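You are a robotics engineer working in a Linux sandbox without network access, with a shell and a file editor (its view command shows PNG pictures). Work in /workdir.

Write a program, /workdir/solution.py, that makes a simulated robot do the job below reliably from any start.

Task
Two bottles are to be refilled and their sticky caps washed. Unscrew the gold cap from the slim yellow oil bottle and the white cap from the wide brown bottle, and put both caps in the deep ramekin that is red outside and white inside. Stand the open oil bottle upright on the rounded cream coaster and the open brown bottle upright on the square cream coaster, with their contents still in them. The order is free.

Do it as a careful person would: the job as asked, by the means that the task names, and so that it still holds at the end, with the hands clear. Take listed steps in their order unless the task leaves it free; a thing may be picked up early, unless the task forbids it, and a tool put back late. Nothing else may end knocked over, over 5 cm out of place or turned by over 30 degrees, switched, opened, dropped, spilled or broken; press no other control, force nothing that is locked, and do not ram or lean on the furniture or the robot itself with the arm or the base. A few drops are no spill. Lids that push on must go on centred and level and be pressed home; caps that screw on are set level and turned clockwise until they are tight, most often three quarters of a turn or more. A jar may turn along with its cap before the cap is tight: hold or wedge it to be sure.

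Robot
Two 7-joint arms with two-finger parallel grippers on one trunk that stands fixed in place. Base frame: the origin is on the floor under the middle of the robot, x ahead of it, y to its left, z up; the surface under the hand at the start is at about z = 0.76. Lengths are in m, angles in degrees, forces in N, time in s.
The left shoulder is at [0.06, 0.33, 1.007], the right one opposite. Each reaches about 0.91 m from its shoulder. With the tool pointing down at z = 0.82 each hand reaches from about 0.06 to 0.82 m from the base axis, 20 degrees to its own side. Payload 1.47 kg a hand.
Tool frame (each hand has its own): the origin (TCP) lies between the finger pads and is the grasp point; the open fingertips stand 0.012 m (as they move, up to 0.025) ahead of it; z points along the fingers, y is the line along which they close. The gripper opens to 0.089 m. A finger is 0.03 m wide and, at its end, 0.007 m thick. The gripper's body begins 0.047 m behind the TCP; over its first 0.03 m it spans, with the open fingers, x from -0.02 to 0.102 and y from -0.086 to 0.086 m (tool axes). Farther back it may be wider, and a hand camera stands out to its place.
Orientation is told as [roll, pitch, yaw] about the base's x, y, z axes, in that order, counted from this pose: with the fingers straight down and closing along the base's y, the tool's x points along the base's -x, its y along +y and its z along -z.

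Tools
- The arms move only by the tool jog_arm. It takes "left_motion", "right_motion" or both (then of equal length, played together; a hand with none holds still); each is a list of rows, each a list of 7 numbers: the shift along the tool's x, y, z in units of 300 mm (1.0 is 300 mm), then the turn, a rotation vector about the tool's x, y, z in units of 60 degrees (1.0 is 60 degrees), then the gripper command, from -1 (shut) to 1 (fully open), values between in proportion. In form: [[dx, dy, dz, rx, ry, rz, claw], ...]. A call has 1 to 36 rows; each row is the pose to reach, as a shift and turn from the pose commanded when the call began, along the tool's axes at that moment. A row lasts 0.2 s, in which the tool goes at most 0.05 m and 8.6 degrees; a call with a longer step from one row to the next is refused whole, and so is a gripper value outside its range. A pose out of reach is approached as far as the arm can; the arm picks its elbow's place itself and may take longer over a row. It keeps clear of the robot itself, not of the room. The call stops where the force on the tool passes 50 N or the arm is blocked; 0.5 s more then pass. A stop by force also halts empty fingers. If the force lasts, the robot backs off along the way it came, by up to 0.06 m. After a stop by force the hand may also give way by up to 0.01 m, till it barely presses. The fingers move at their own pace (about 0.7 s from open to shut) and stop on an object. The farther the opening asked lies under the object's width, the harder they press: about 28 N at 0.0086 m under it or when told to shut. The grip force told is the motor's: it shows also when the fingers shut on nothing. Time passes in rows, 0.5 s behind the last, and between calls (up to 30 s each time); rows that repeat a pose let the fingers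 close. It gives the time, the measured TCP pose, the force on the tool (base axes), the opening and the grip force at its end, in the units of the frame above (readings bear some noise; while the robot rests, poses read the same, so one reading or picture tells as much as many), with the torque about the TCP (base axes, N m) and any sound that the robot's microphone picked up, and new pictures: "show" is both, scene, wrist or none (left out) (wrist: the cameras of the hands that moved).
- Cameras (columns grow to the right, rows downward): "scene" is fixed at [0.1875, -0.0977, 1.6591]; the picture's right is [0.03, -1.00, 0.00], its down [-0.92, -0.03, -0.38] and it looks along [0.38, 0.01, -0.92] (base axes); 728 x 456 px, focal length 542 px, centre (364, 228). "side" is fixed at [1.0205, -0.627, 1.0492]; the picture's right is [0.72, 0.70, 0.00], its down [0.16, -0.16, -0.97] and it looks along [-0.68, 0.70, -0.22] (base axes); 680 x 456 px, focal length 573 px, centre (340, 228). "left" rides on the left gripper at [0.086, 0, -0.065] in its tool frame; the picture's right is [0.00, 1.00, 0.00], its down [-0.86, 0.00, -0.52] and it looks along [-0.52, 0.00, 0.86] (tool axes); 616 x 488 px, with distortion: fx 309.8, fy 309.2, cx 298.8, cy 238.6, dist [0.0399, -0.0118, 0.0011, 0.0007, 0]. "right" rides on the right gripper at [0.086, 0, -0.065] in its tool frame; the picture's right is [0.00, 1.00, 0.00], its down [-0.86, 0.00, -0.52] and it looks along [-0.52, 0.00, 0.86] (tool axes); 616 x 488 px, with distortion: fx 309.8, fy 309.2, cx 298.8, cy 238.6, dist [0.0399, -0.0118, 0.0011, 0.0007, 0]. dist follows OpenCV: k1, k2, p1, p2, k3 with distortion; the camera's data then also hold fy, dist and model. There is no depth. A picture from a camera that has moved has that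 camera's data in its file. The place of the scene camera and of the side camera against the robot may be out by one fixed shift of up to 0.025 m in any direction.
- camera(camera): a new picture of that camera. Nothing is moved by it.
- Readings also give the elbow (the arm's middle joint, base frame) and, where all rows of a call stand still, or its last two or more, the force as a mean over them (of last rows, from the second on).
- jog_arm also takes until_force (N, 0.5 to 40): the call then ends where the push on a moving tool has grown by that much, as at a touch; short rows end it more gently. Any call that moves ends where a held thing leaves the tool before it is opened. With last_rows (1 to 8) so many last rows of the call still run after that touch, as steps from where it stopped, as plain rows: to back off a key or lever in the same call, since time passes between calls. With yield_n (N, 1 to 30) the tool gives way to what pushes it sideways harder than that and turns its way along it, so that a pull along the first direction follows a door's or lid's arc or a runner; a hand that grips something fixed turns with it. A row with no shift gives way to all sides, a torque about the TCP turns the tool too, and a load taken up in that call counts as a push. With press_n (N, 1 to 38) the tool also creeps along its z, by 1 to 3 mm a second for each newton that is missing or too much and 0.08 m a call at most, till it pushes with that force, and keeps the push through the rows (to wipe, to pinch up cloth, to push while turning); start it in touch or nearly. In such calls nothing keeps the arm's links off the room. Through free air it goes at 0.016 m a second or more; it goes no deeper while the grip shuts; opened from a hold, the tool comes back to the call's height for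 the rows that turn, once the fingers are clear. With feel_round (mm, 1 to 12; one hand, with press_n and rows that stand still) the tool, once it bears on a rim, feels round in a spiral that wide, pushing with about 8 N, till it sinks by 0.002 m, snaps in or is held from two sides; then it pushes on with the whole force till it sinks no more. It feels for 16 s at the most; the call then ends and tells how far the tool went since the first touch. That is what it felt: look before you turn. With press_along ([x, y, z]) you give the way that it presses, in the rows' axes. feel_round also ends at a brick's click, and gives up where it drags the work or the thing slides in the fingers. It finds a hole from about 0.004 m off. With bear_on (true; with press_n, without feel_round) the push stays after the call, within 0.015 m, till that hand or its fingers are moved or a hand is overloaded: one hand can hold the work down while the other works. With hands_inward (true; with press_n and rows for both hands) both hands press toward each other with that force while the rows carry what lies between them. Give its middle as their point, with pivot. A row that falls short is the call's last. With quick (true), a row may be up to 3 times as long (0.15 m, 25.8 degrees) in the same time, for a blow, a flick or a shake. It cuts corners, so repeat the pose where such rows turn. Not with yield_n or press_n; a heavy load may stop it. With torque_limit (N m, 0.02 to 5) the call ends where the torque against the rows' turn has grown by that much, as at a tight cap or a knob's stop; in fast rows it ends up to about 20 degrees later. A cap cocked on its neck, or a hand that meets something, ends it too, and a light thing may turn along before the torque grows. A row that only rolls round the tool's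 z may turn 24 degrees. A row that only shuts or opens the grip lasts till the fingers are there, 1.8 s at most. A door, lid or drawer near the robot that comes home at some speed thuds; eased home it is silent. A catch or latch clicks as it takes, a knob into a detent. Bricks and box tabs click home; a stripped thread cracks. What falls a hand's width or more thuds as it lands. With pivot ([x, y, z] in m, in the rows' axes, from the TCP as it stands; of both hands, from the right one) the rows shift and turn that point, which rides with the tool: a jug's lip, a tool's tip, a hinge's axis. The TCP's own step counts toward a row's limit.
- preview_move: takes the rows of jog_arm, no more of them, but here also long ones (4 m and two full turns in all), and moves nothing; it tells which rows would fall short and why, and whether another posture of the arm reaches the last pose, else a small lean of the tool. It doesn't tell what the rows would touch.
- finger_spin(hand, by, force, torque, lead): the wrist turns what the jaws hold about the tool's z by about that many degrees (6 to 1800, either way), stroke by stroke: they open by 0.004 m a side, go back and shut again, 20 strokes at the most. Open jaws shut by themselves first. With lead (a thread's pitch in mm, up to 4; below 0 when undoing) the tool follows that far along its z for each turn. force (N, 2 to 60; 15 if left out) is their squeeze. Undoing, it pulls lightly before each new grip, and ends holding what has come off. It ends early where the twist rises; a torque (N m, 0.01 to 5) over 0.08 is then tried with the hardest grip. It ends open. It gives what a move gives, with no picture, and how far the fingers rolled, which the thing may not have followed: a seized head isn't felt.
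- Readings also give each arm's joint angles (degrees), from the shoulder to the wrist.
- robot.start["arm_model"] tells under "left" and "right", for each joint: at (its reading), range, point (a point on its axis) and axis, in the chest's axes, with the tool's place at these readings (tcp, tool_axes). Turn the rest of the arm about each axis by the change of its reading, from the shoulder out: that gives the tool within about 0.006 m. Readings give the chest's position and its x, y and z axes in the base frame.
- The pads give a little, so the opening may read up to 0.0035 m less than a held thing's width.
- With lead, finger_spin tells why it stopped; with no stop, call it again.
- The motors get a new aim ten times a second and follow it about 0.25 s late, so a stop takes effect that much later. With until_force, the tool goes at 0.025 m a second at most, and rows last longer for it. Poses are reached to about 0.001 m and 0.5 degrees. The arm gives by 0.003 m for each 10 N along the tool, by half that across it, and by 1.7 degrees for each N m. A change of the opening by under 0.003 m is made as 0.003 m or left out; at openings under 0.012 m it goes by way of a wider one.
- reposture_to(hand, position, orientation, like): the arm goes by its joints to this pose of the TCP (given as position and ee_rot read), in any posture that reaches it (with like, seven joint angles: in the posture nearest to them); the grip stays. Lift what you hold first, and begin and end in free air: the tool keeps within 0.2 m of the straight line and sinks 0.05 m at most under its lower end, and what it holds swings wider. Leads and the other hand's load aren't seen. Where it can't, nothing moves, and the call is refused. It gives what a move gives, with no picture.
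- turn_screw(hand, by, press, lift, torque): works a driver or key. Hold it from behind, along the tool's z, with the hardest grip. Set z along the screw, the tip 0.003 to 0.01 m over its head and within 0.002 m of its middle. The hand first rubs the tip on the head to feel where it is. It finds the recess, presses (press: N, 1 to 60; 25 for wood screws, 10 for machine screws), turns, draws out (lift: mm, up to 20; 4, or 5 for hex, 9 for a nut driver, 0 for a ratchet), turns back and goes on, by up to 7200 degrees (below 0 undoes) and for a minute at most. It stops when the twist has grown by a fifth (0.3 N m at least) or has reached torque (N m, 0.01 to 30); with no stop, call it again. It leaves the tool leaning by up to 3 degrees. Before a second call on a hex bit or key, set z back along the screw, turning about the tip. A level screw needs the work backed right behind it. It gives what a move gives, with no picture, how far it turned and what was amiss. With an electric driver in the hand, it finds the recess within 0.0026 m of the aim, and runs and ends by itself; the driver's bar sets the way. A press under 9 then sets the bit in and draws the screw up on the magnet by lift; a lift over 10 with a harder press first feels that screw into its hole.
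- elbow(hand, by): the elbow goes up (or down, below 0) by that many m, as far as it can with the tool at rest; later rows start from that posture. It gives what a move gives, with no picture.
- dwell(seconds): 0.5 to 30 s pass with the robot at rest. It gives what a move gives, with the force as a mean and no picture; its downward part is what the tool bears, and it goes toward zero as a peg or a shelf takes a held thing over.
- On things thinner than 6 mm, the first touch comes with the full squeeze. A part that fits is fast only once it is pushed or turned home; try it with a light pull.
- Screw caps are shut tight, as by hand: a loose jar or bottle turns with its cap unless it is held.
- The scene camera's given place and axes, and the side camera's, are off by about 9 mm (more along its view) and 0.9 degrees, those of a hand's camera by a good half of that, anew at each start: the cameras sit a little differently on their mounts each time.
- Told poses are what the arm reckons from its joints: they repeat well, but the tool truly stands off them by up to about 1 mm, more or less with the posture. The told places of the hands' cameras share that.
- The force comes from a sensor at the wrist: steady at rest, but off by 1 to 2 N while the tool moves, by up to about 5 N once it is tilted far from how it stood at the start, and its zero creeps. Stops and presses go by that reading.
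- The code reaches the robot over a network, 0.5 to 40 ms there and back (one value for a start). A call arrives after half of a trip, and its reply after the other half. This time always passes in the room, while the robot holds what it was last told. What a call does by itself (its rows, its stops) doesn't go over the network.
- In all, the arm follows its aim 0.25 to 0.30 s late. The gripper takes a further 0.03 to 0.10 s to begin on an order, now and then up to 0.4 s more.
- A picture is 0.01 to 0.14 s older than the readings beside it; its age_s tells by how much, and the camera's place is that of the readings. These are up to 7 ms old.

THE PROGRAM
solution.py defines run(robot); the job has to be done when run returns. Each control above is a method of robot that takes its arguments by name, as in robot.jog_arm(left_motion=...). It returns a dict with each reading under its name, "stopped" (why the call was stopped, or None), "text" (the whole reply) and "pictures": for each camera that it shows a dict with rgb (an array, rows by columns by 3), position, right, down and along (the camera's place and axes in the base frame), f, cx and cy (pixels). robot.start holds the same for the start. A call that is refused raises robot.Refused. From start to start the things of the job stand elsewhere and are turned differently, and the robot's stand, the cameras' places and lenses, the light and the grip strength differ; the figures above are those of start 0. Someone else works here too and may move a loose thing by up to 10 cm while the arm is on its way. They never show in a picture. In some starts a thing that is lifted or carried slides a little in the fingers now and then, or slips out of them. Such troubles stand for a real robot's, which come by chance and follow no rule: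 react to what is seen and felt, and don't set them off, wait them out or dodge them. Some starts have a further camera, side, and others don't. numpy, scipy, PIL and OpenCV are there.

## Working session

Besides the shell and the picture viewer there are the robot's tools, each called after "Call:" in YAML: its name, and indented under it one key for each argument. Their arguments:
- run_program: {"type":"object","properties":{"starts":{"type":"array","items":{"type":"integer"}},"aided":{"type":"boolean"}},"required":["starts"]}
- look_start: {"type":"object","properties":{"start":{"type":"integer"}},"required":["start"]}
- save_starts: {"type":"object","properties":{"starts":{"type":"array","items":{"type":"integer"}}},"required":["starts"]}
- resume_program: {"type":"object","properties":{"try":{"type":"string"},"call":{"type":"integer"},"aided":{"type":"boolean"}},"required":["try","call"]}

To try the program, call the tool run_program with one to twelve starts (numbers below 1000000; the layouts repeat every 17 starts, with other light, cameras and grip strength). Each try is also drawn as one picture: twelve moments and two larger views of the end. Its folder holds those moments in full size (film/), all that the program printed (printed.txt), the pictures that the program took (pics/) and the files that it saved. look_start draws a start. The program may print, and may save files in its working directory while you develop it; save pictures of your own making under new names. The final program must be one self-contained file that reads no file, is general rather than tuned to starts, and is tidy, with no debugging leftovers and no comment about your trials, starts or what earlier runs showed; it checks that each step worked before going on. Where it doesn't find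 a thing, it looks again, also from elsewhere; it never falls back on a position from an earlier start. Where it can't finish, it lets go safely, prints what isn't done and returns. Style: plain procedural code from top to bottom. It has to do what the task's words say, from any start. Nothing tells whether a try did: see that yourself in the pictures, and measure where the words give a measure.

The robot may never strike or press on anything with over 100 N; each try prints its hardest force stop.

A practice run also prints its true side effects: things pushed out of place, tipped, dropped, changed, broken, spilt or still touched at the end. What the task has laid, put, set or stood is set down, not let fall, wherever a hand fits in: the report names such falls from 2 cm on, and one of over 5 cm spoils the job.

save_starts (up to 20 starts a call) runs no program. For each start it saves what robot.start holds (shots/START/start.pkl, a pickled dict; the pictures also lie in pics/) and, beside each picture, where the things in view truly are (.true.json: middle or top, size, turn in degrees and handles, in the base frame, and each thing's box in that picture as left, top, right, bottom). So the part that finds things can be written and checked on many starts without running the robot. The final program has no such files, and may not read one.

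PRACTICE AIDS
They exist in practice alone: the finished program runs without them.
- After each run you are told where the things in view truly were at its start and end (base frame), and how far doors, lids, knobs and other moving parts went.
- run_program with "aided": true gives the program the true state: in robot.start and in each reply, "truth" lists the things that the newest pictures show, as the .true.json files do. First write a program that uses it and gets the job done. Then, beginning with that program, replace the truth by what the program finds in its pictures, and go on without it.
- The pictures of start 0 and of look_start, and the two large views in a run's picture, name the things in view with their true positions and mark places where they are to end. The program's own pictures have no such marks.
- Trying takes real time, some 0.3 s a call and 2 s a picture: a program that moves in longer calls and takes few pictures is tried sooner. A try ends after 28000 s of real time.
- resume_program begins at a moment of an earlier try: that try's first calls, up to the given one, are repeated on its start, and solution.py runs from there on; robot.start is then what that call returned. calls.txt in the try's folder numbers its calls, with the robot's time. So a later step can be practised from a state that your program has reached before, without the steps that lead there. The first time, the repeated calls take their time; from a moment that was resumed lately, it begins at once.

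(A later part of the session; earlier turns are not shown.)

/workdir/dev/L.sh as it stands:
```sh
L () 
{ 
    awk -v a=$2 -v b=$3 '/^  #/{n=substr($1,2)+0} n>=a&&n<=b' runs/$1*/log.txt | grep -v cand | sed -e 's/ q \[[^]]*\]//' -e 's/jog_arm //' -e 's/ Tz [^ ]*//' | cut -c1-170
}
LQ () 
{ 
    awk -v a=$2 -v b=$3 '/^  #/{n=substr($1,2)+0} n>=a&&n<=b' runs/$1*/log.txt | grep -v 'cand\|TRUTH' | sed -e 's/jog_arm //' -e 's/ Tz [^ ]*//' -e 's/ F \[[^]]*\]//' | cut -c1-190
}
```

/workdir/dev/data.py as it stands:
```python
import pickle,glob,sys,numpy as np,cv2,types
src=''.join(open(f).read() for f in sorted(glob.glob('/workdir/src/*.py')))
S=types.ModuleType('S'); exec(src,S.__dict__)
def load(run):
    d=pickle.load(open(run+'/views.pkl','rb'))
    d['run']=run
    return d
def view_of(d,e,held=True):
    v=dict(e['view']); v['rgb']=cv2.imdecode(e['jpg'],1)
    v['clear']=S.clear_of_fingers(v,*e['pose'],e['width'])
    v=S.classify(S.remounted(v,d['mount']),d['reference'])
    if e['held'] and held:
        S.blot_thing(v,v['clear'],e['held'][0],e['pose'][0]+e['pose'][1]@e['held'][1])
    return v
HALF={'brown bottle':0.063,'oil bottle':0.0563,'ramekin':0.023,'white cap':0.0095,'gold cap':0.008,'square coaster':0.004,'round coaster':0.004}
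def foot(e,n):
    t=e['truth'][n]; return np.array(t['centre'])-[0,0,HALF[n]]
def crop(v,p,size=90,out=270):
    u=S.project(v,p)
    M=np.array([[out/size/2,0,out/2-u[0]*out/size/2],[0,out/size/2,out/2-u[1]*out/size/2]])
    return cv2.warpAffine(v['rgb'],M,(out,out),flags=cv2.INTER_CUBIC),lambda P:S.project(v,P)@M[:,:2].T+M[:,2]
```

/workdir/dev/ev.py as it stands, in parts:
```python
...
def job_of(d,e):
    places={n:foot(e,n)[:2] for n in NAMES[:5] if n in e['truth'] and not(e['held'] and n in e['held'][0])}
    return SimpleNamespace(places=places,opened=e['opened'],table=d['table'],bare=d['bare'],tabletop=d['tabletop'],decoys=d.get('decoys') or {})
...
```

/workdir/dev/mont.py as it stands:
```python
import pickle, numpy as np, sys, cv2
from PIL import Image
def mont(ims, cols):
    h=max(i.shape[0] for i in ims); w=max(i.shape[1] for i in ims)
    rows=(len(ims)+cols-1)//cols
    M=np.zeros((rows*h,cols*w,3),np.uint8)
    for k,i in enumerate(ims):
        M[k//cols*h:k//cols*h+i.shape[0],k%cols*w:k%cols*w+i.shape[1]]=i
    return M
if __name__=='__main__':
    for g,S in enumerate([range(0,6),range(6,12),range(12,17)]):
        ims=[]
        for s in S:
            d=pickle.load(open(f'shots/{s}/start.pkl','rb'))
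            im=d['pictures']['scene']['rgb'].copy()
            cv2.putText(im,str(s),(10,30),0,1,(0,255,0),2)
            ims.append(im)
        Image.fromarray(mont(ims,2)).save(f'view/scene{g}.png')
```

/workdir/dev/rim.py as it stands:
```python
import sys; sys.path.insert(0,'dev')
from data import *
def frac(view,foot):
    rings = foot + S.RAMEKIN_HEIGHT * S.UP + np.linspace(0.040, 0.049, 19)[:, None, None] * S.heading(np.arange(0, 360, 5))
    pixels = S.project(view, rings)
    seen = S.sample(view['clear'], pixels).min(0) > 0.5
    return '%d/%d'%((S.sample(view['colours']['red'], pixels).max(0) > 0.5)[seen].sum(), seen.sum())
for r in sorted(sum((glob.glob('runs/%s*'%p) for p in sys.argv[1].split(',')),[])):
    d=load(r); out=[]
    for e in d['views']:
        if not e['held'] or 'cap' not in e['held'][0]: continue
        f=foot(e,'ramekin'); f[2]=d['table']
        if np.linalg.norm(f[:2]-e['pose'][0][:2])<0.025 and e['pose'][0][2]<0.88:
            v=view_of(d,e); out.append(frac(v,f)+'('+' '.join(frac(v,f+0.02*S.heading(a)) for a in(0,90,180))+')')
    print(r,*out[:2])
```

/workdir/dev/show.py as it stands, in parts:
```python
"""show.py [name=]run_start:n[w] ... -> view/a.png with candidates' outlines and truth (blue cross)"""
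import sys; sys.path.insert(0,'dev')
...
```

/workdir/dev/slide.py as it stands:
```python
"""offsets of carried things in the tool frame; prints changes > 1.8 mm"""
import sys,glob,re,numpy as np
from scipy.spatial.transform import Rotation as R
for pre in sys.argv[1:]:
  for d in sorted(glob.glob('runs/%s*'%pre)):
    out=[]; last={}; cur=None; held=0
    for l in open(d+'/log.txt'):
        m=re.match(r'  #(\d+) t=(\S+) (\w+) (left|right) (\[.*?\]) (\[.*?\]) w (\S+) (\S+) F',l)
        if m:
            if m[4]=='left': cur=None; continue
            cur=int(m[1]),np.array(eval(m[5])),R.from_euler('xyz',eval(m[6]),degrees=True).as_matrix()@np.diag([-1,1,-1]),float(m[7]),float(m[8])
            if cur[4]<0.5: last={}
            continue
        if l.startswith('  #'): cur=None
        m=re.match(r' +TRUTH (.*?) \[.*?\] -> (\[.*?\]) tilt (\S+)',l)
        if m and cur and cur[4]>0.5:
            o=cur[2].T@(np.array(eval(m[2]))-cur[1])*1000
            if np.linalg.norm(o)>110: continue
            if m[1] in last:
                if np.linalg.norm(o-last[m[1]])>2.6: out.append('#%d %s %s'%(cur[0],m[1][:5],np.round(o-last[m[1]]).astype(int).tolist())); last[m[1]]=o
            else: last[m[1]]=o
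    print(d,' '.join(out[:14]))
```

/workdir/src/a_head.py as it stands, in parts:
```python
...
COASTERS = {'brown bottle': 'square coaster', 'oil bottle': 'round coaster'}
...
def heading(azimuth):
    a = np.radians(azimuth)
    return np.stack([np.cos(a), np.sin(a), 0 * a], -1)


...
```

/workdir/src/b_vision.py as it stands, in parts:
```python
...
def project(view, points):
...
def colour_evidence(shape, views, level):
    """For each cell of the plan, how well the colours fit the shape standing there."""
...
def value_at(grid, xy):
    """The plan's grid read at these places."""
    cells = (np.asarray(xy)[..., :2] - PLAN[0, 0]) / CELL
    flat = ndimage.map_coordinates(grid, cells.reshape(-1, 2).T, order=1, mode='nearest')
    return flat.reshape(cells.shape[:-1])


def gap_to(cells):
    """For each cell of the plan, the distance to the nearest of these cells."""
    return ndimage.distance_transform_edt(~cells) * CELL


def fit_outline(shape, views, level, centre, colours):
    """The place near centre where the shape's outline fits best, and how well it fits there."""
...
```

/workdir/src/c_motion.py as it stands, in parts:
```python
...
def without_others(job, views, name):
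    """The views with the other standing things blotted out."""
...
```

Call:
run_program:
  starts: [12,13,14,15,16,10]
  aided: true

```text
start 12: the program ran to its end; ended at 397 s after 222 calls; force stops 0; side effects: none; picture: runs/011_start12/film.png
truly, at the start (base frame, m): oil bottle middle [0.594, 0.078, 0.816], turned -83.0 degrees; lid middle [0.594, 0.078, 0.868], turned -83.0 degrees; ramekin middle [0.526, -0.125, 0.783], turned 3.0 degrees; vitamin bottle middle [0.686, 0.081, 0.823], turned 85.0 degrees; lid middle [0.686, 0.081, 0.88], turned 85.0 degrees; round clay coaster middle [0.607, -0.297, 0.764], turned 82.0 degrees; square clay coaster middle [0.789, -0.247, 0.764], turned 7.0 degrees; clear plastic film middle [0.438, 0.051, 0.773], its own corners [[0.354, 0.121, 0.76], [0.341, 0.001, 0.76], [0.522, -0.019, 0.76], [0.536, 0.098, 0.76]], 99% lying open; clear parts tray middle [0.436, 0.045, 0.769], turned -90.0 degrees; instruction leaflet middle [0.427, 0.039, 0.76], its own corners [[0.338, 0.097, 0.76], [0.358, -0.041, 0.76], [0.516, -0.018, 0.76], [0.496, 0.12, 0.76]], 100% lying open; used paper towel middle [0.394, 0.247, 0.765], its own corners [[0.346, 0.277, 0.763], [0.392, 0.19, 0.765], [0.442, 0.216, 0.763], [0.397, 0.304, 0.764]], 100% lying open; clay mould tube middle [0.571, 0.245, 0.784], turned -90.0 degrees; used paper towel middle [0.384, 0.271, 0.77], its own corners [[0.34, 0.333, 0.769], [0.402, 0.195, 0.768], [0.429, 0.209, 0.771], [0.367, 0.347, 0.771]], 90% lying open; wheel speed dial middle [0.462, 0.331, 0.799], turned to 0.0 degrees (shut 0.0, open 180.0); cardboard box middle [0.476, 0.336, 0.801], turned -71.0 degrees; wheel head middle [0.458, 0.396, 0.841], turned -90.0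 degrees
truly, at the end (base frame, m): oil bottle middle [0.606, -0.298, 0.824], turned -118.0 degrees; lid middle [0.526, -0.124, 0.795], turned -150.0 degrees; ramekin middle [0.526, -0.125, 0.783], turned 3.0 degrees; vitamin bottle middle [0.788, -0.247, 0.831], turned 59.0 degrees; lid middle [0.524, -0.125, 0.777], turned 72.0 degrees; round clay coaster middle [0.607, -0.297, 0.764], turned 82.0 degrees; square clay coaster middle [0.789, -0.247, 0.764], turned 7.0 degrees; wheel head middle [0.458, 0.396, 0.841], turned -90.0 degrees; splash pan middle [0.458, 0.396, 0.827], turned -79.0 degrees; mini pottery wheel middle [0.458, 0.396, 0.796], turned -79.0 degrees; wheel speed dial middle [0.462, 0.331, 0.799], turned to 0.0 degrees (shut 0.0, open 180.0); smeared foil scrap middle [0.341, 0.379, 0.764], its own corners [[0.319, 0.407, 0.763], [0.325, 0.347, 0.763], [0.363, 0.351, 0.763], [0.357, 0.411, 0.763]], 100% lying open; clay comb middle [0.39, 0.394, 0.764], turned -90.0 degrees; power station handle middle [0.543, 0.67, 0.964], turned to 80.0 degrees (shut 0.0, open 90.0); orange paint pot middle [0.489, 0.685, 0.917], turned -90.0 degrees; cardboard box middle [0.476, 0.336, 0.801], turned -71.0 degrees
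truly, parts that move: wheel speed dial turns from 0 (shut) to 180 (open) degrees: 0 at the start, 0 to 0 on the way, 0 at the end; power station handle turns from 0 (shut) to 90 (open) degrees: 80 at the start, 80 to 80 on the way, 80 at the end; tea light carton lid turns from 0 (shut) to 170 (open) degrees: -0 at the start, -0 to -0 on the way, -0 at the end

start 13: the program ran to its end; ended at 562 s after 331 calls; force stops 0; side effects: none; picture: runs/011_start13/film.png
truly, at the start (base frame, m): oil bottle middle [0.587, 0.117, 0.816], turned 74.0 degrees; lid middle [0.587, 0.117, 0.868], turned 74.0 degrees; ramekin middle [0.525, -0.022, 0.783], turned 171.0 degrees; vitamin bottle middle [0.733, -0.065, 0.823], turned -170.0 degrees; lid middle [0.733, -0.065, 0.88], turned -170.0 degrees; round clay coaster middle [0.484, -0.295, 0.764], turned -87.0 degrees; square clay coaster middle [0.627, -0.17, 0.764], turned 28.0 degrees; clear plastic film middle [0.438, 0.101, 0.773], its own corners [[0.354, 0.171, 0.76], [0.341, 0.051, 0.76], [0.522, 0.031, 0.76], [0.536, 0.148, 0.76]], 99% lying open; clear parts tray middle [0.436, 0.095, 0.769], turned -90.0 degrees; instruction leaflet middle [0.427, 0.089, 0.76], its own corners [[0.338, 0.147, 0.76], [0.358, 0.009, 0.76], [0.516, 0.032, 0.76], [0.496, 0.17, 0.76]], 100% lying open; used paper towel middle [0.394, 0.297, 0.765], its own corners [[0.346, 0.327, 0.763], [0.392, 0.24, 0.765], [0.442, 0.266, 0.763], [0.397, 0.354, 0.764]], 100% lying open; used paper towel middle [0.385, 0.321, 0.77], its own corners [[0.34, 0.383, 0.769], [0.402, 0.245, 0.768], [0.429, 0.259, 0.771], [0.367, 0.397, 0.771]], 90% lying open; wheel speed dial middle [0.462, 0.381, 0.799], turned to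 0.0 degrees (shut 0.0, open 180.0); vase shaping guide middle [0.416, 0.367, 0.767], turned -90.0 degrees; clay mould tube middle [0.571, 0.295, 0.784], turned -90.0 degrees; cardboard box middle [0.476, 0.386, 0.801], turned -71.0 degrees
truly, at the end (base frame, m): oil bottle middle [0.483, -0.294, 0.824], turned 38.0 degrees; lid middle [0.524, -0.021, 0.795], turned 72.0 degrees; ramekin middle [0.525, -0.022, 0.783], turned 171.0 degrees; vitamin bottle middle [0.627, -0.169, 0.831], turned -176.0 degrees; lid middle [0.524, -0.021, 0.777], turned 124.0 degrees; round clay coaster middle [0.484, -0.295, 0.764], turned -87.0 degrees; square clay coaster middle [0.627, -0.17, 0.764], turned 28.0 degrees; wheel head middle [0.458, 0.446, 0.841], turned -90.0 degrees; splash pan middle [0.458, 0.446, 0.827], turned -79.0 degrees; wheel speed dial middle [0.462, 0.381, 0.799], turned to 0.0 degrees (shut 0.0, open 180.0); mini pottery wheel middle [0.458, 0.446, 0.796], turned -79.0 degrees; smeared foil scrap middle [0.341, 0.429, 0.764], its own corners [[0.319, 0.457, 0.763], [0.325, 0.397, 0.763], [0.363, 0.401, 0.763], [0.357, 0.461, 0.763]], 100% lying open; clay comb middle [0.39, 0.444, 0.764], turned -90.0 degrees; cardboard box middle [0.476, 0.386, 0.801], turned -71.0 degrees; vase shaping guide middle [0.416, 0.367, 0.767], turned -90.0 degrees; used paper towel middle [0.385, 0.321, 0.77], its own corners [[0.34, 0.383, 0.769], [0.402, 0.245, 0.768], [0.429, 0.259, 0.771], [0.367, 0.397, 0.771]], 90% lying open
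truly, parts that move: wheel speed dial turns from 0 (shut) to 180 (open) degrees: 0 at the start, 0 to 0 on the way, 0 at the end; tea light carton lid turns from 0 (shut) to 170 (open) degrees: -0 at the start, -0 to -0 on the way, -0 at the end
Trouble: the gold cap cannot be found on the table
Trouble: the gold cap cannot be found on the table
Not done: the gold cap is not in the ramekin

start 14: the program ran to its end; ended at 636 s after 356 calls; force stops 0; side effects: none; picture: runs/011_start14/film.png
truly, at the start (base frame, m): oil bottle middle [0.519, 0.203, 0.816], turned -91.0 degrees; lid middle [0.519, 0.203, 0.868], turned -91.0 degrees; ramekin middle [0.528, 0.114, 0.783], turned 95.0 degrees; vitamin bottle middle [0.671, -0.038, 0.823], turned -110.0 degrees; lid middle [0.671, -0.038, 0.88], turned -110.0 degrees; round clay coaster middle [0.313, -0.158, 0.764], turned 158.0 degrees; square clay coaster middle [0.671, -0.169, 0.764], turned -143.0 degrees; clear plastic film middle [0.338, 0.151, 0.773], its own corners [[0.254, 0.221, 0.76], [0.241, 0.101, 0.76], [0.422, 0.081, 0.76], [0.436, 0.198, 0.76]], 99% lying open; clay mould tube middle [0.471, 0.345, 0.784], turned -90.0 degrees; clear parts tray middle [0.336, 0.145, 0.769], turned -90.0 degrees; instruction leaflet middle [0.327, 0.139, 0.76], its own corners [[0.238, 0.197, 0.76], [0.258, 0.059, 0.76], [0.416, 0.082, 0.76], [0.396, 0.22, 0.76]], 100% lying open; torn foil strip middle [0.544, 0.412, 0.832], turned -90.0 degrees; clay press cap middle [0.546, 0.433, 0.848], turned -71.0 degrees; clay press middle [0.488, 0.371, 0.788], turned -71.0 degrees; used paper towel middle [0.294, 0.347, 0.765], its own corners [[0.246, 0.378, 0.763], [0.291, 0.29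, 0.765], [0.342, 0.316, 0.763], [0.297, 0.404, 0.764]], 100% lying open; wheel speed dial middle [0.362, 0.431, 0.799], turned to 0.0 degrees (shut 0.0, open 180.0)
truly, at the end (base frame, m): oil bottle middle [0.315, -0.158, 0.824], turned -105.0 degrees; lid middle [0.528, 0.114, 0.795], turned -60.0 degrees; ramekin middle [0.529, 0.114, 0.783], turned 96.0 degrees; vitamin bottle middle [0.671, -0.168, 0.831], turned -118.0 degrees; lid middle [0.53, 0.114, 0.777], turned 99.0 degrees; round clay coaster middle [0.313, -0.158, 0.764], turned 158.0 degrees; square clay coaster middle [0.671, -0.169, 0.764], turned -143.0 degrees; wheel head middle [0.358, 0.496, 0.841], turned -90.0 degrees; splash pan middle [0.358, 0.496, 0.827], turned -79.0 degrees; wheel speed dial middle [0.362, 0.431, 0.799], turned to 0.0 degrees (shut 0.0, open 180.0); cardboard box middle [0.376, 0.436, 0.801], turned -71.0 degrees; mini pottery wheel middle [0.358, 0.496, 0.796], turned -79.0 degrees; clay lump middle [0.521, 0.524, 0.86]; clay press cap middle [0.546, 0.433, 0.848], turned -71.0 degrees; vase shaping guide middle [0.316, 0.417, 0.767], turned -90.0 degrees; bowl shaping guide middle [0.331, 0.432, 0.767], turned -90.0 degrees
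truly, parts that move: wheel speed dial turns from 0 (shut) to 180 (open) degrees: 0 at the start, 0 to 0 on the way, 0 at the end; tea light carton lid turns from 0 (shut) to 170 (open) degrees: -0 at the start, -0 to -0 on the way, -0 at the end
Trouble: the gold cap cannot be found on the table
Trouble: the gold cap cannot be found on the table
Trouble: the gold cap cannot be found on the table
Not done: the gold cap is not in the ramekin

start 15: the program ran to its end; ended at 999 s after 589 calls; force stops 0; side effects: none; picture: runs/011_start15/film.png
truly, at the start (base frame, m): oil bottle middle [0.582, 0.097, 0.816], turned -85.0 degrees; lid middle [0.582, 0.097, 0.868], turned -85.0 degrees; ramekin middle [0.646, -0.044, 0.783], turned 145.0 degrees; vitamin bottle middle [0.698, 0.082, 0.823], turned -86.0 degrees; lid middle [0.698, 0.082, 0.88], turned -86.0 degrees; round clay coaster middle [0.366, -0.25, 0.764], turned -36.0 degrees; square clay coaster middle [0.808, -0.257, 0.764], turned -149.0 degrees; wheel head middle [0.458, 0.396, 0.841], turned -90.0 degrees; wheel speed dial middle [0.462, 0.331, 0.799], turned to 0.0 degrees (shut 0.0, open 180.0); used paper towel middle [0.394, 0.247, 0.765], its own corners [[0.346, 0.277, 0.763], [0.392, 0.19, 0.765], [0.442, 0.216, 0.763], [0.397, 0.304, 0.764]], 100% lying open; used paper towel middle [0.384, 0.271, 0.77], its own corners [[0.34, 0.333, 0.769], [0.402, 0.195, 0.768], [0.429, 0.209, 0.771], [0.367, 0.347, 0.771]], 90% lying open; cardboard box middle [0.476, 0.336, 0.801], turned -71.0 degrees; splash pan middle [0.458, 0.396, 0.827], turned -79.0 degrees; vase shaping guide middle [0.416, 0.317, 0.767], turned -90.0 degrees; bowl shaping guide middle [0.431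, 0.331, 0.767], turned -90.0 degrees; clay mould tube middle [0.571, 0.245, 0.784], turned -90.0 degrees
truly, at the end (base frame, m): oil bottle middle [0.502, -0.301, 0.816], turned -122.0 degrees; lid middle [0.643, -0.042, 0.795], turned -78.0 degrees; ramekin middle [0.645, -0.043, 0.783], turned 144.0 degrees; vitamin bottle middle [0.808, -0.256, 0.831], turned -113.0 degrees; lid middle [0.645, -0.042, 0.777], turned -149.0 degrees; round clay coaster middle [0.366, -0.25, 0.764], turned -36.0 degrees; square clay coaster middle [0.808, -0.257, 0.764], turned -149.0 degrees; wheel head middle [0.458, 0.396, 0.841], turned -90.0 degrees; splash pan middle [0.458, 0.396, 0.827], turned -79.0 degrees; mini pottery wheel middle [0.458, 0.396, 0.796], turned -79.0 degrees; wheel speed dial middle [0.462, 0.331, 0.799], turned to 0.0 degrees (shut 0.0, open 180.0); smeared foil scrap middle [0.341, 0.379, 0.764], its own corners [[0.319, 0.407, 0.763], [0.325, 0.347, 0.763], [0.363, 0.351, 0.763], [0.357, 0.411, 0.763]], 100% lying open; clay comb middle [0.39, 0.394, 0.764], turned -90.0 degrees; power station handle middle [0.543, 0.67, 0.964], turned to 80.0 degrees (shut 0.0, open 90.0); orange paint pot middle [0.489, 0.685, 0.917], turned -90.0 degrees; cardboard box middle [0.476, 0.336, 0.801], turned -71.0 degrees
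truly, parts that move: wheel speed dial turns from 0 (shut) to 180 (open) degrees: 0 at the start, 0 to 0 on the way, 0 at the end; power station handle turns from 0 (shut) to 90 (open) degrees: 80 at the start, 80 to 80 on the way, 80 at the end; tea light carton lid turns from 0 (shut) to 170 (open) degrees: -0 at the start, -0 to -0 on the way, -0 at the end
Trouble: the oil bottle does not get onto its coaster
Trouble: the oil bottle does not get onto its coaster
Trouble: the oil bottle does not get onto its coaster
Not done: the oil bottle is not on the round coaster

start 16: the program ran to its end; ended at 764 s after 458 calls; force stops 1, the hardest at 50 N; side effects: none; picture: runs/011_start16/film.png
truly, at the start (base frame, m): oil bottle middle [0.578, 0.063, 0.816], turned 96.0 degrees; lid middle [0.578, 0.063, 0.868], turned 96.0 degrees; ramekin middle [0.596, -0.063, 0.783], turned 84.0 degrees; vitamin bottle middle [0.698, -0.004, 0.823], turned 90.0 degrees; lid middle [0.698, -0.004, 0.88], turned 90.0 degrees; round clay coaster middle [0.401, -0.122, 0.764], turned -100.0 degrees; square clay coaster middle [0.738, -0.311, 0.764], turned -113.0 degrees; clear plastic film middle [0.438, 0.051, 0.773], its own corners [[0.354, 0.121, 0.76], [0.341, 0.001, 0.76], [0.522, -0.019, 0.76], [0.536, 0.098, 0.76]], 99% lying open; used paper towel middle [0.394, 0.247, 0.765], its own corners [[0.346, 0.278, 0.763], [0.391, 0.19, 0.765], [0.442, 0.216, 0.763], [0.397, 0.304, 0.764]], 100% lying open; used paper towel middle [0.384, 0.271, 0.77], its own corners [[0.339, 0.333, 0.769], [0.402, 0.195, 0.768], [0.429, 0.209, 0.771], [0.366, 0.347, 0.771]], 90% lying open; clear parts tray middle [0.436, 0.045, 0.769], turned -90.0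 degrees; instruction leaflet middle [0.427, 0.039, 0.76], its own corners [[0.338, 0.097, 0.76], [0.358, -0.041, 0.76], [0.516, -0.018, 0.76], [0.496, 0.12, 0.76]], 100% lying open; wheel speed dial middle [0.462, 0.331, 0.799], turned to 0.0 degrees (shut 0.0, open 180.0); wheel head middle [0.458, 0.396, 0.841], turned -90.0 degrees; vase shaping guide middle [0.416, 0.317, 0.767], turned -90.0 degrees; cardboard box middle [0.476, 0.336, 0.801], turned -71.0 degrees
truly, at the end (base frame, m): oil bottle middle [0.401, -0.121, 0.824], turned 90.0 degrees; lid middle [0.595, -0.065, 0.776], turned 122.0 degrees; ramekin middle [0.596, -0.063, 0.783], turned 84.0 degrees; vitamin bottle middle [0.7, -0.218, 0.823], turned 73.0 degrees; lid middle [0.541, -0.2, 0.769], turned 24.0 degrees; round clay coaster middle [0.401, -0.122, 0.764], turned -100.0 degrees; square clay coaster middle [0.738, -0.311, 0.764], turned -113.0 degrees; wheel head middle [0.458, 0.396, 0.841], turned -90.0 degrees; splash pan middle [0.458, 0.396, 0.827], turned -79.0 degrees; mini pottery wheel middle [0.458, 0.396, 0.796], turned -79.0 degrees; wheel speed dial middle [0.462, 0.331, 0.799], turned to 0.0 degrees (shut 0.0, open 180.0); smeared foil scrap middle [0.341, 0.379, 0.764], its own corners [[0.319, 0.407, 0.763], [0.325, 0.347, 0.763], [0.363, 0.351, 0.763], [0.357, 0.411, 0.763]], 100% lying open; clay comb middle [0.39, 0.394, 0.764], turned -90.0 degrees; power station handle middle [0.542, 0.67, 0.964], turned to 80.0 degrees (shut 0.0, open 90.0); orange paint pot lid middle [0.489, 0.686, 0.927], turned to -0.0 degrees (shut 0.0, open 150.0); orange paint pot middle [0.489, 0.685, 0.917], turned -90.0 degrees
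truly, parts that move: wheel speed dial turns from 0 (shut) to 180 (open) degrees: 0 at the start, 0 to 0 on the way, 0 at the end; power station handle turns from 0 (shut) to 90 (open) degrees: 80 at the start, 80 to 80 on the way, 80 at the end; orange paint pot lid turns from 0 (shut) to 150 (open) degrees: -0 at the start, -0 to -0 on the way, -0 at the end; tea light carton lid turns from 0 (shut) to 170 (open) degrees: -0 at the start, -0 to -0 on the way, -0 at the end
Trouble: the ramekin does not stay in one place
Trouble: the ramekin does not stay in one place
Trouble: the right hand did not get to [0.39 0.18 0.86]: stopped in row 3 (right hand): the force on the tool passed its limit at 50 N (the readings are from after the stop); the commanded pose is now the measured one
Trouble: the ramekin does not stay in one place
Not done: the white cap is not in the ramekin
Not done: the brown bottle is not on the square coaster

start 10: the program ran to its end; ended at 695 s after 406 calls; force stops 0; side effects: none; picture: runs/011_start10/film.png
truly, at the start (base frame, m): oil bottle middle [0.569, 0.055, 0.816], turned -157.0 degrees; lid middle [0.569, 0.055, 0.868], turned -157.0 degrees; ramekin middle [0.607, -0.164, 0.783], turned 96.0 degrees; vitamin bottle middle [0.722, 0.059, 0.823], turned -96.0 degrees; lid middle [0.722, 0.059, 0.88], turned -96.0 degrees; round clay coaster middle [0.425, -0.211, 0.764], turned 50.0 degrees; square clay coaster middle [0.529, -0.355, 0.764], turned -157.0 degrees; used paper towel middle [0.394, 0.247, 0.765], its own corners [[0.346, 0.277, 0.763], [0.392, 0.19, 0.765], [0.442, 0.216, 0.763], [0.397, 0.304, 0.764]], 100% lying open; wheel speed dial middle [0.462, 0.331, 0.799], turned to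 0.0 degrees (shut 0.0, open 180.0); clear plastic film middle [0.438, 0.051, 0.773], its own corners [[0.354, 0.121, 0.76], [0.341, 0.001, 0.76], [0.522, -0.019, 0.76], [0.536, 0.098, 0.76]], 99% lying open; wheel head middle [0.458, 0.396, 0.841], turned -90.0 degrees; used paper towel middle [0.384, 0.271, 0.77], its own corners [[0.34, 0.333, 0.769], [0.402, 0.195, 0.768], [0.429, 0.209, 0.771], [0.367, 0.347, 0.771]], 90% lying open; clay mould tube middle [0.571, 0.245, 0.784], turned -90.0 degrees; clear parts tray middle [0.436, 0.045, 0.769], turned -90.0 degrees; cardboard box middle [0.476, 0.336, 0.801], turned -71.0 degrees; splash pan middle [0.458, 0.396, 0.827], turned -79.0 degrees
truly, at the end (base frame, m): oil bottle middle [0.426, -0.212, 0.824], turned -177.0 degrees; lid middle [0.607, -0.165, 0.776], turned 141.0 degrees; ramekin middle [0.607, -0.165, 0.783], turned 96.0 degrees; vitamin bottle middle [0.527, -0.356, 0.831], turned -129.0 degrees; lid middle [0.607, -0.167, 0.777], turned -137.0 degrees; round clay coaster middle [0.425, -0.211, 0.764], turned 50.0 degrees; square clay coaster middle [0.529, -0.355, 0.764], turned -157.0 degrees; wheel head middle [0.458, 0.396, 0.841], turned -90.0 degrees; splash pan middle [0.458, 0.396, 0.827], turned -79.0 degrees; mini pottery wheel middle [0.458, 0.396, 0.796], turned -79.0 degrees; vitamin tablet middle [0.528, -0.34, 0.774], turned -123.0 degrees; wheel speed dial middle [0.462, 0.331, 0.799], turned to 0.0 degrees (shut 0.0, open 180.0); smeared foil scrap middle [0.341, 0.379, 0.764], its own corners [[0.319, 0.407, 0.763], [0.325, 0.347, 0.763], [0.363, 0.351, 0.763], [0.357, 0.411, 0.763]], 100% lying open; vitamin tablet middle [0.525, -0.37, 0.774], turned -123.0 degrees; clay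 comb middle [0.39, 0.394, 0.764], turned -90.0 degrees; cardboard box middle [0.476, 0.336, 0.801], turned -71.0 degrees
truly, parts that move: wheel speed dial turns from 0 (shut) to 180 (open) degrees: 0 at the start, 0 to 0 on the way, 0 at the end
Trouble: the ramekin does not stay in one place
Trouble: the ramekin does not stay in one place
Not done: the gold cap is not in the ramekin
```

```bash
cd /workdir && python3 dev/brief.py 011 | sed -e 's/\( no:gold#[0-9]*\)\{3,\}/ no:gold.../g' -e 's/\[left_undone[^#]*#/[undone#/g' -e 's/\[roomiest_roll /[roll/g' -e 's/lies_in_ramekin False/notin/g' -e 's/shows_rim False/norim/g' | cut -c1-800; python3 dev/slide.py 011
```

```text
== runs/011_start10 move_b#18 no:squar#30 steady#35 no:ramek#40 unscre#42 put_in#79 [norim#86] [norim#94] [norim#102] [norim#110] let_go#111 set_as#111 move_b#122 no:round#134 move_b#139 no:round#151 steady#156 no:ramek#161 unscre#163 put_in#200 [roll-60#200] 
   #208 MOVED gold cap [0.607, -0.164, 0.789] -> [0.606, -0.164, 0.776] tilt 0
 no:squar#233 no:round#233 [notin#241] [undone#243] [notin#261] PICKCAP#263 [roll30#263] put_in#268 [norim#276] [norim#284] [norim#292] [norim#300] let_go#301 set_as#301 no:squar#324 no:round#324 [notin#332] [undone#334] [notin#348] PICKCAP#350 [roll30#350] put_in#355 
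   #364 MOVED white cap [0.607, -0.166, 0.787] -> [0.607, -0.167, 0.777] tilt 0
 no:squar#389 no:round#389 [notin#403] [undone#405]
== runs/011_start12 move_b#18 steady#30 no:ramek#35 unscre#37 put_in#74 
   #83 MOVED white cap [0.524, -0.125, 0.788] -> [0.524, -0.125, 0.777] tilt 0
 move_b#96 no:squar#108 move_b#115 no:round#127 steady#132 no:ramek#137 unscre#139 put_in#176 no:squar#209 no:round#209
== runs/011_start13 move_b#18 no:squar#30 steady#35 no:ramek#40 unscre#42 put_in#79 [roll-30#79] 
   #87 MOVED white cap [0.524, -0.022, 0.787] -> [0.524, -0.022, 0.777] tilt 0
 move_b#100 no:round#112 steady#117 no:ramek#122 unscre#124 put_in#161 no:squar#194 no:round#194 [notin#208] [undone#210] [notin#218] no:gold... let_go#238 no:squar#254 no:round#254 [notin#268] [undone#270] [notin#278] no:gold... let_go#298 no:squar#314 no:round#314 [notin#328] [undone#330]
== runs/011_start14 move_b#18 no:squar#30 steady#35 no:ramek#40 unscre#42 put_in#79 [roll-120#79] 
   #87 MOVED white cap [0.529, 0.114, 0.786] -> [0.529, 0.114, 0.777] tilt 0
 move_b#100 steady#118 no:ramek#123 unscre#125 put_in#162 [notin#183] no:gold... let_go#203 no:squar#219 no:round#219 [notin#233] [undone#235] [notin#243] no:gold... let_go#263 no:squar#279 no:round#279 [notin#293] [undone#295] [notin#303] no:gold... let_go#323 no:squar#339 no:round#339 [notin#353] [undone#355]
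== runs/011_start15 move_b#18 steady#31 no:ramek#36 unscre#38 put_in#75 
   #84 MOVED white cap [0.646, -0.043, 0.787] -> [0.645, -0.042, 0.777] tilt 0
 move_b#97 no:squar#109 move_b#116 steady#128 no:ramek#133 unscre#135 put_in#172 move_b#197 no:round#205 [carry_to_coaster False#205] set_as#205 move_b#217 no:round#225 [carry_to_coaster False#225] set_as#225 move_b#237 no:round#245 [carry_to_coaster False#245] set_as#245 move_b#257 no:round#265 [carry_to_coaster False#265] set_as#265 move_b#277 no:round#285 [carry_to_coaster False#285] set_as#285 let_go#293 no:squar#310 [undone#322] move_b#330 no:round#338 [carry_to_coaster False#338] set_as#338 move_b#350 no:round#358 [carry_to_coaster False#358] set_as#358 move_b#370 no:round#378 [carry_to_coaster False#378] set_as#378 move_b#390 no:round#398 [carry_to_coaster False#398] set_as#398 move_b#410 no:round#418 [carry_to_coaster False#418] set_as#418 let_go#426 no:squar#443 [undone#455] move_
== runs/011_start16 move_b#18 steady#30 no:ramek#35 unscre#37 put_in#74 [norim#82] [norim#90] [norim#98] [norim#106] let_go#107 set_as#107 move_b#118 steady#130 no:ramek#135 ERR:oil#135(-0.7,-3.6) unscre#137 put_in#174 
   #182 MOVED gold cap [0.595, -0.064, 0.788] -> [0.595, -0.065, 0.776] tilt 0
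 move_b#195 no:round#207 no:round#226 [notin#234] [undone#236] [notin#244] [undone#246] [notin#254] PICKCAP#256 put_in#260 [norim#268] [norim#276] [norim#284] [norim#292] let_go#293 set_as#293 [notin#310] no:gold... ERR:gold#330(-213.4,244.5) no:gold#332 PICKCAP#332 [roll60#332] ERR:gold#335(-201.1,248.4) 
   #338 STOP stopped in row 3 (right hand): the force on the tool passed its limit at 50 N (the readings are from after the {'stops so far': '1, the hardest at 50 N'}
 let_go#338 no:round#355 [notin#363] [undone#365] [notin#379] PICKCAP#381 put_in#385 [norim#393] [norim#401] [norim#409] [norim#417] let_go#418 set_as#418 no:round#441 [notin#449] [undone#451]
runs/011_start10 
runs/011_start12 
runs/011_start13 
runs/011_start14 #25 brown [-1, 0, 3] #25 white [0, 0, 3] #29 brown [-1, -1, 2] #83 white [0, -3, 0] #158 gold  [0, 1, -4]
runs/011_start15 
runs/011_start16 
```

```bash
cd /workdir && cat > dev/raw.py <<'E'
"""raw.py run_start:n ... -> view/a.png raw views with the clear mask dimmed"""
import sys; sys.path.insert(0,'dev')
from data import *
from mont import mont
from PIL import Image
ims=[]; D={}; args=sys.argv[1:]
for a in args:
    r,n=a.split(':'); r=glob.glob('runs/'+r.replace('_','*start'))[0]
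    d=D.get(r) or D.setdefault(r,load(r)); e=min(d['views'],key=lambda e:abs(e['n']-int(n)))
    v=view_of(d,e)
    im=(v['rgb']*(0.6+0.4*v['clear'][...,None])).astype(np.uint8)
    cv2.putText(im,a.split(':')[0]+':%d'%e['n'],(5,22),0,.7,(0,255,0),2)
    ims.append(cv2.resize(im,None,fx=.62,fy=.62,interpolation=cv2.INTER_AREA) if len(args)>4 else im)
Image.fromarray(mont(ims,4 if len(ims)>6 else 3 if len(ims)>4 else 2)).save('view/a.png')
E
python3 dev/rim.py 011; python3 dev/raw.py 011_10:86 011_16:82 011_12:82 011_15:205 011_13:204 011_14:179 011_14:181 011_10:401 011_12:35 011_13:122 011_16:330 011_16:335
```

```text
runs/011_start10 8/14(13/43 6/39 0/14) 6/12(13/43 6/37 0/14)
runs/011_start12 19/25(14/48 9/42 0/13) 46/48(22/51 12/42 8/18)
runs/011_start13 23/28(10/49 8/36 0/13) 45/48(18/50 15/41 9/20)
runs/011_start14 11/14(10/36 0/13 10/29) 42/46(13/42 17/46 8/20)
runs/011_start15 16/20(16/47 10/41 0/13) 44/46(22/48 15/45 7/19)
runs/011_start16 4/12(14/42 9/38 0/13) 4/12(14/42 9/39 0/14)
```

View /workdir/view/a.png

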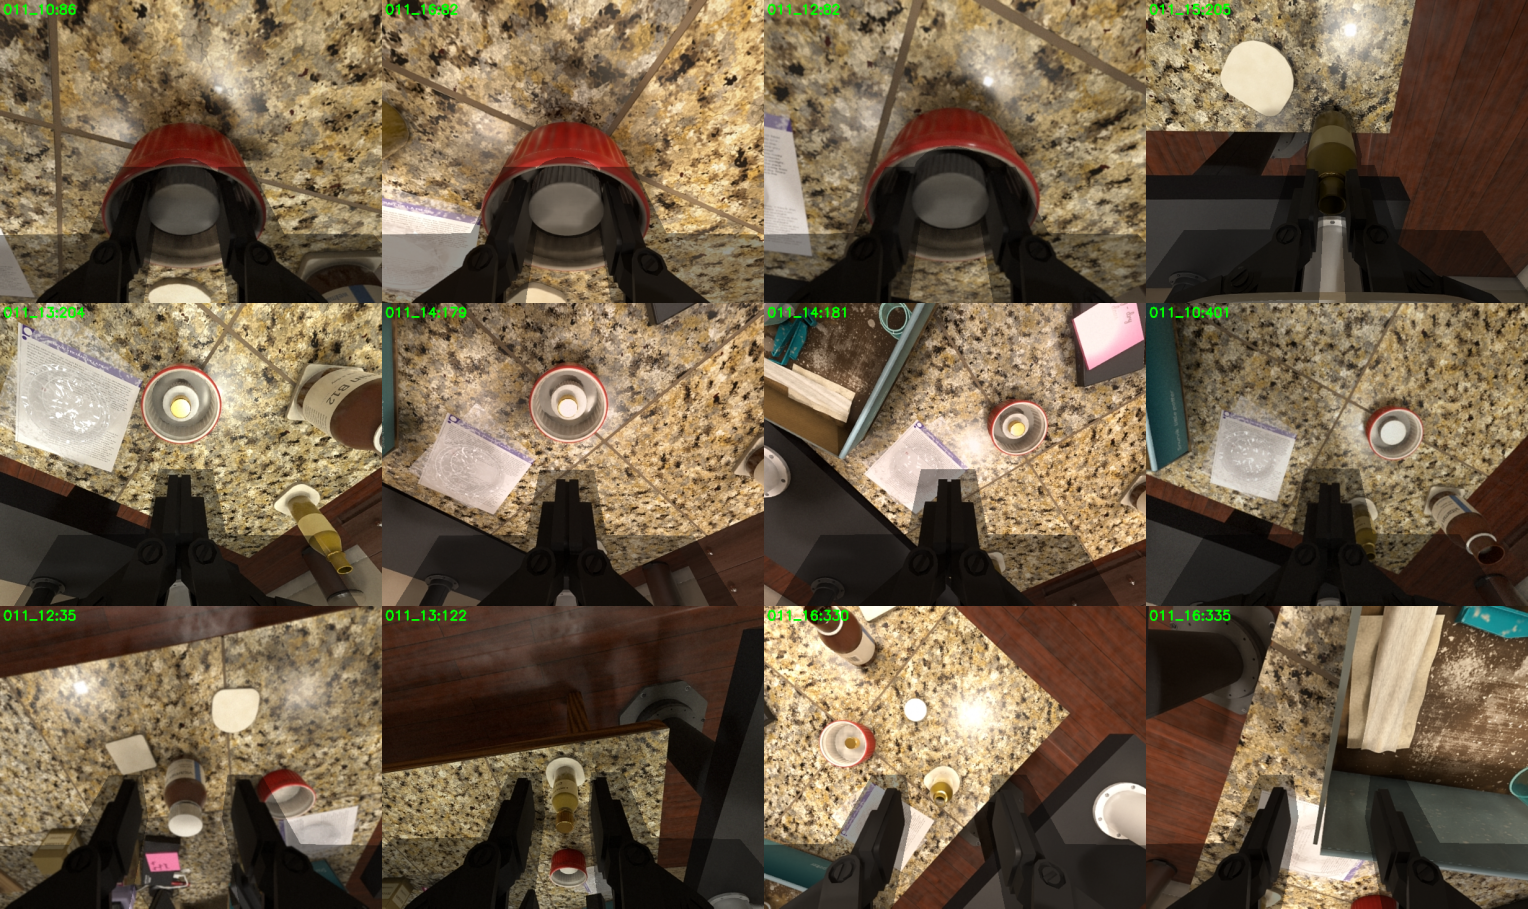

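```bash
cd /workdir && . dev/L.sh; grep -A2 '#205 camera' runs/011_start15/log.txt | cut -c1-150; grep -h -B1 'find ramekin 1 False' runs/011*/log.txt | grep cand | cut -c1-50 | tr '\n' ' '; cat > dev/q.py <<'E'
import sys; sys.path.insert(0,'dev')
from data import *
from ev import job_of
from mont import mont
from PIL import Image
d=load('runs/011_start15'); e=[e for e in d['views'] if e['n']==205][0]; v=view_of(d,e); job=job_of(d,e); f=foot(e,'round coaster')
col=S.colour_evidence('round coaster',S.without_others(job,[v],'round coaster'),d['table'])
print('\n',S.value_at(col,f),S.value_at(S.gap_to(d['bare']),f),[S.fit_outline(s,[v],d['table'],f[:2],col) for s in S.COASTERS.values()],f,e['pose'][0])
ims=[cv2.resize(np.repeat(d['bare'][::-1,::-1,None],3,2).astype(np.uint8)*255,None,fx=1,fy=1)]
for r,n in (('16',82),('10',86)):
    d=load('runs/011_start'+r); e=[e for e in d['views'] if e['n']==n][0]; v=view_of(d,e); f=foot(e,'ramekin'); f[2]=d['table']
    im=(v['rgb']*(0.6+0.4*v['clear'][...,None])).astype(np.uint8); im[...,2]=np.maximum(im[...,2],v['colours']['red']*255)
    for rad in(.04,.049):
        for q in S.project(v,f+[0,0,.046]+rad*S.heading(np.arange(0,360,5))): cv2.circle(im,tuple(int(a) for a in q),1,(0,255,0),-1)
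    ims.append(im)
Image.fromarray(mont(ims,3)).save('view/a.png')
E
python3 dev/q.py
```

```text
  #205 camera right
    cand round coaster 
    find round coaster 1 False [0.3654, -0.2491] 
    cand ramekin 0.65 0.32 [ 0.607 -0.166] | 0.32      cand ramekin 0.51 0.36 [ 0.608 -0.164] | 0.26      cand ramekin 0.50 0.39 [ 0.528 -0.128]     cand ramekin      cand ramekin      cand ramekin 0.54 0.36 [ 0.526 -0.019]     cand ramekin      cand ramekin      cand ramekin      cand ramekin      cand ramekin      cand ramekin  
 0.0 0.0 [(array([ 0.3733, -0.2388]), np.float64(0.23760931491851806)), (array([ 0.3652, -0.2492]), np.float64(0.5135623455047608))] [ 0.366 -0.25   0.76 ] [ 0.3197 -0.3259  0.9055]
```

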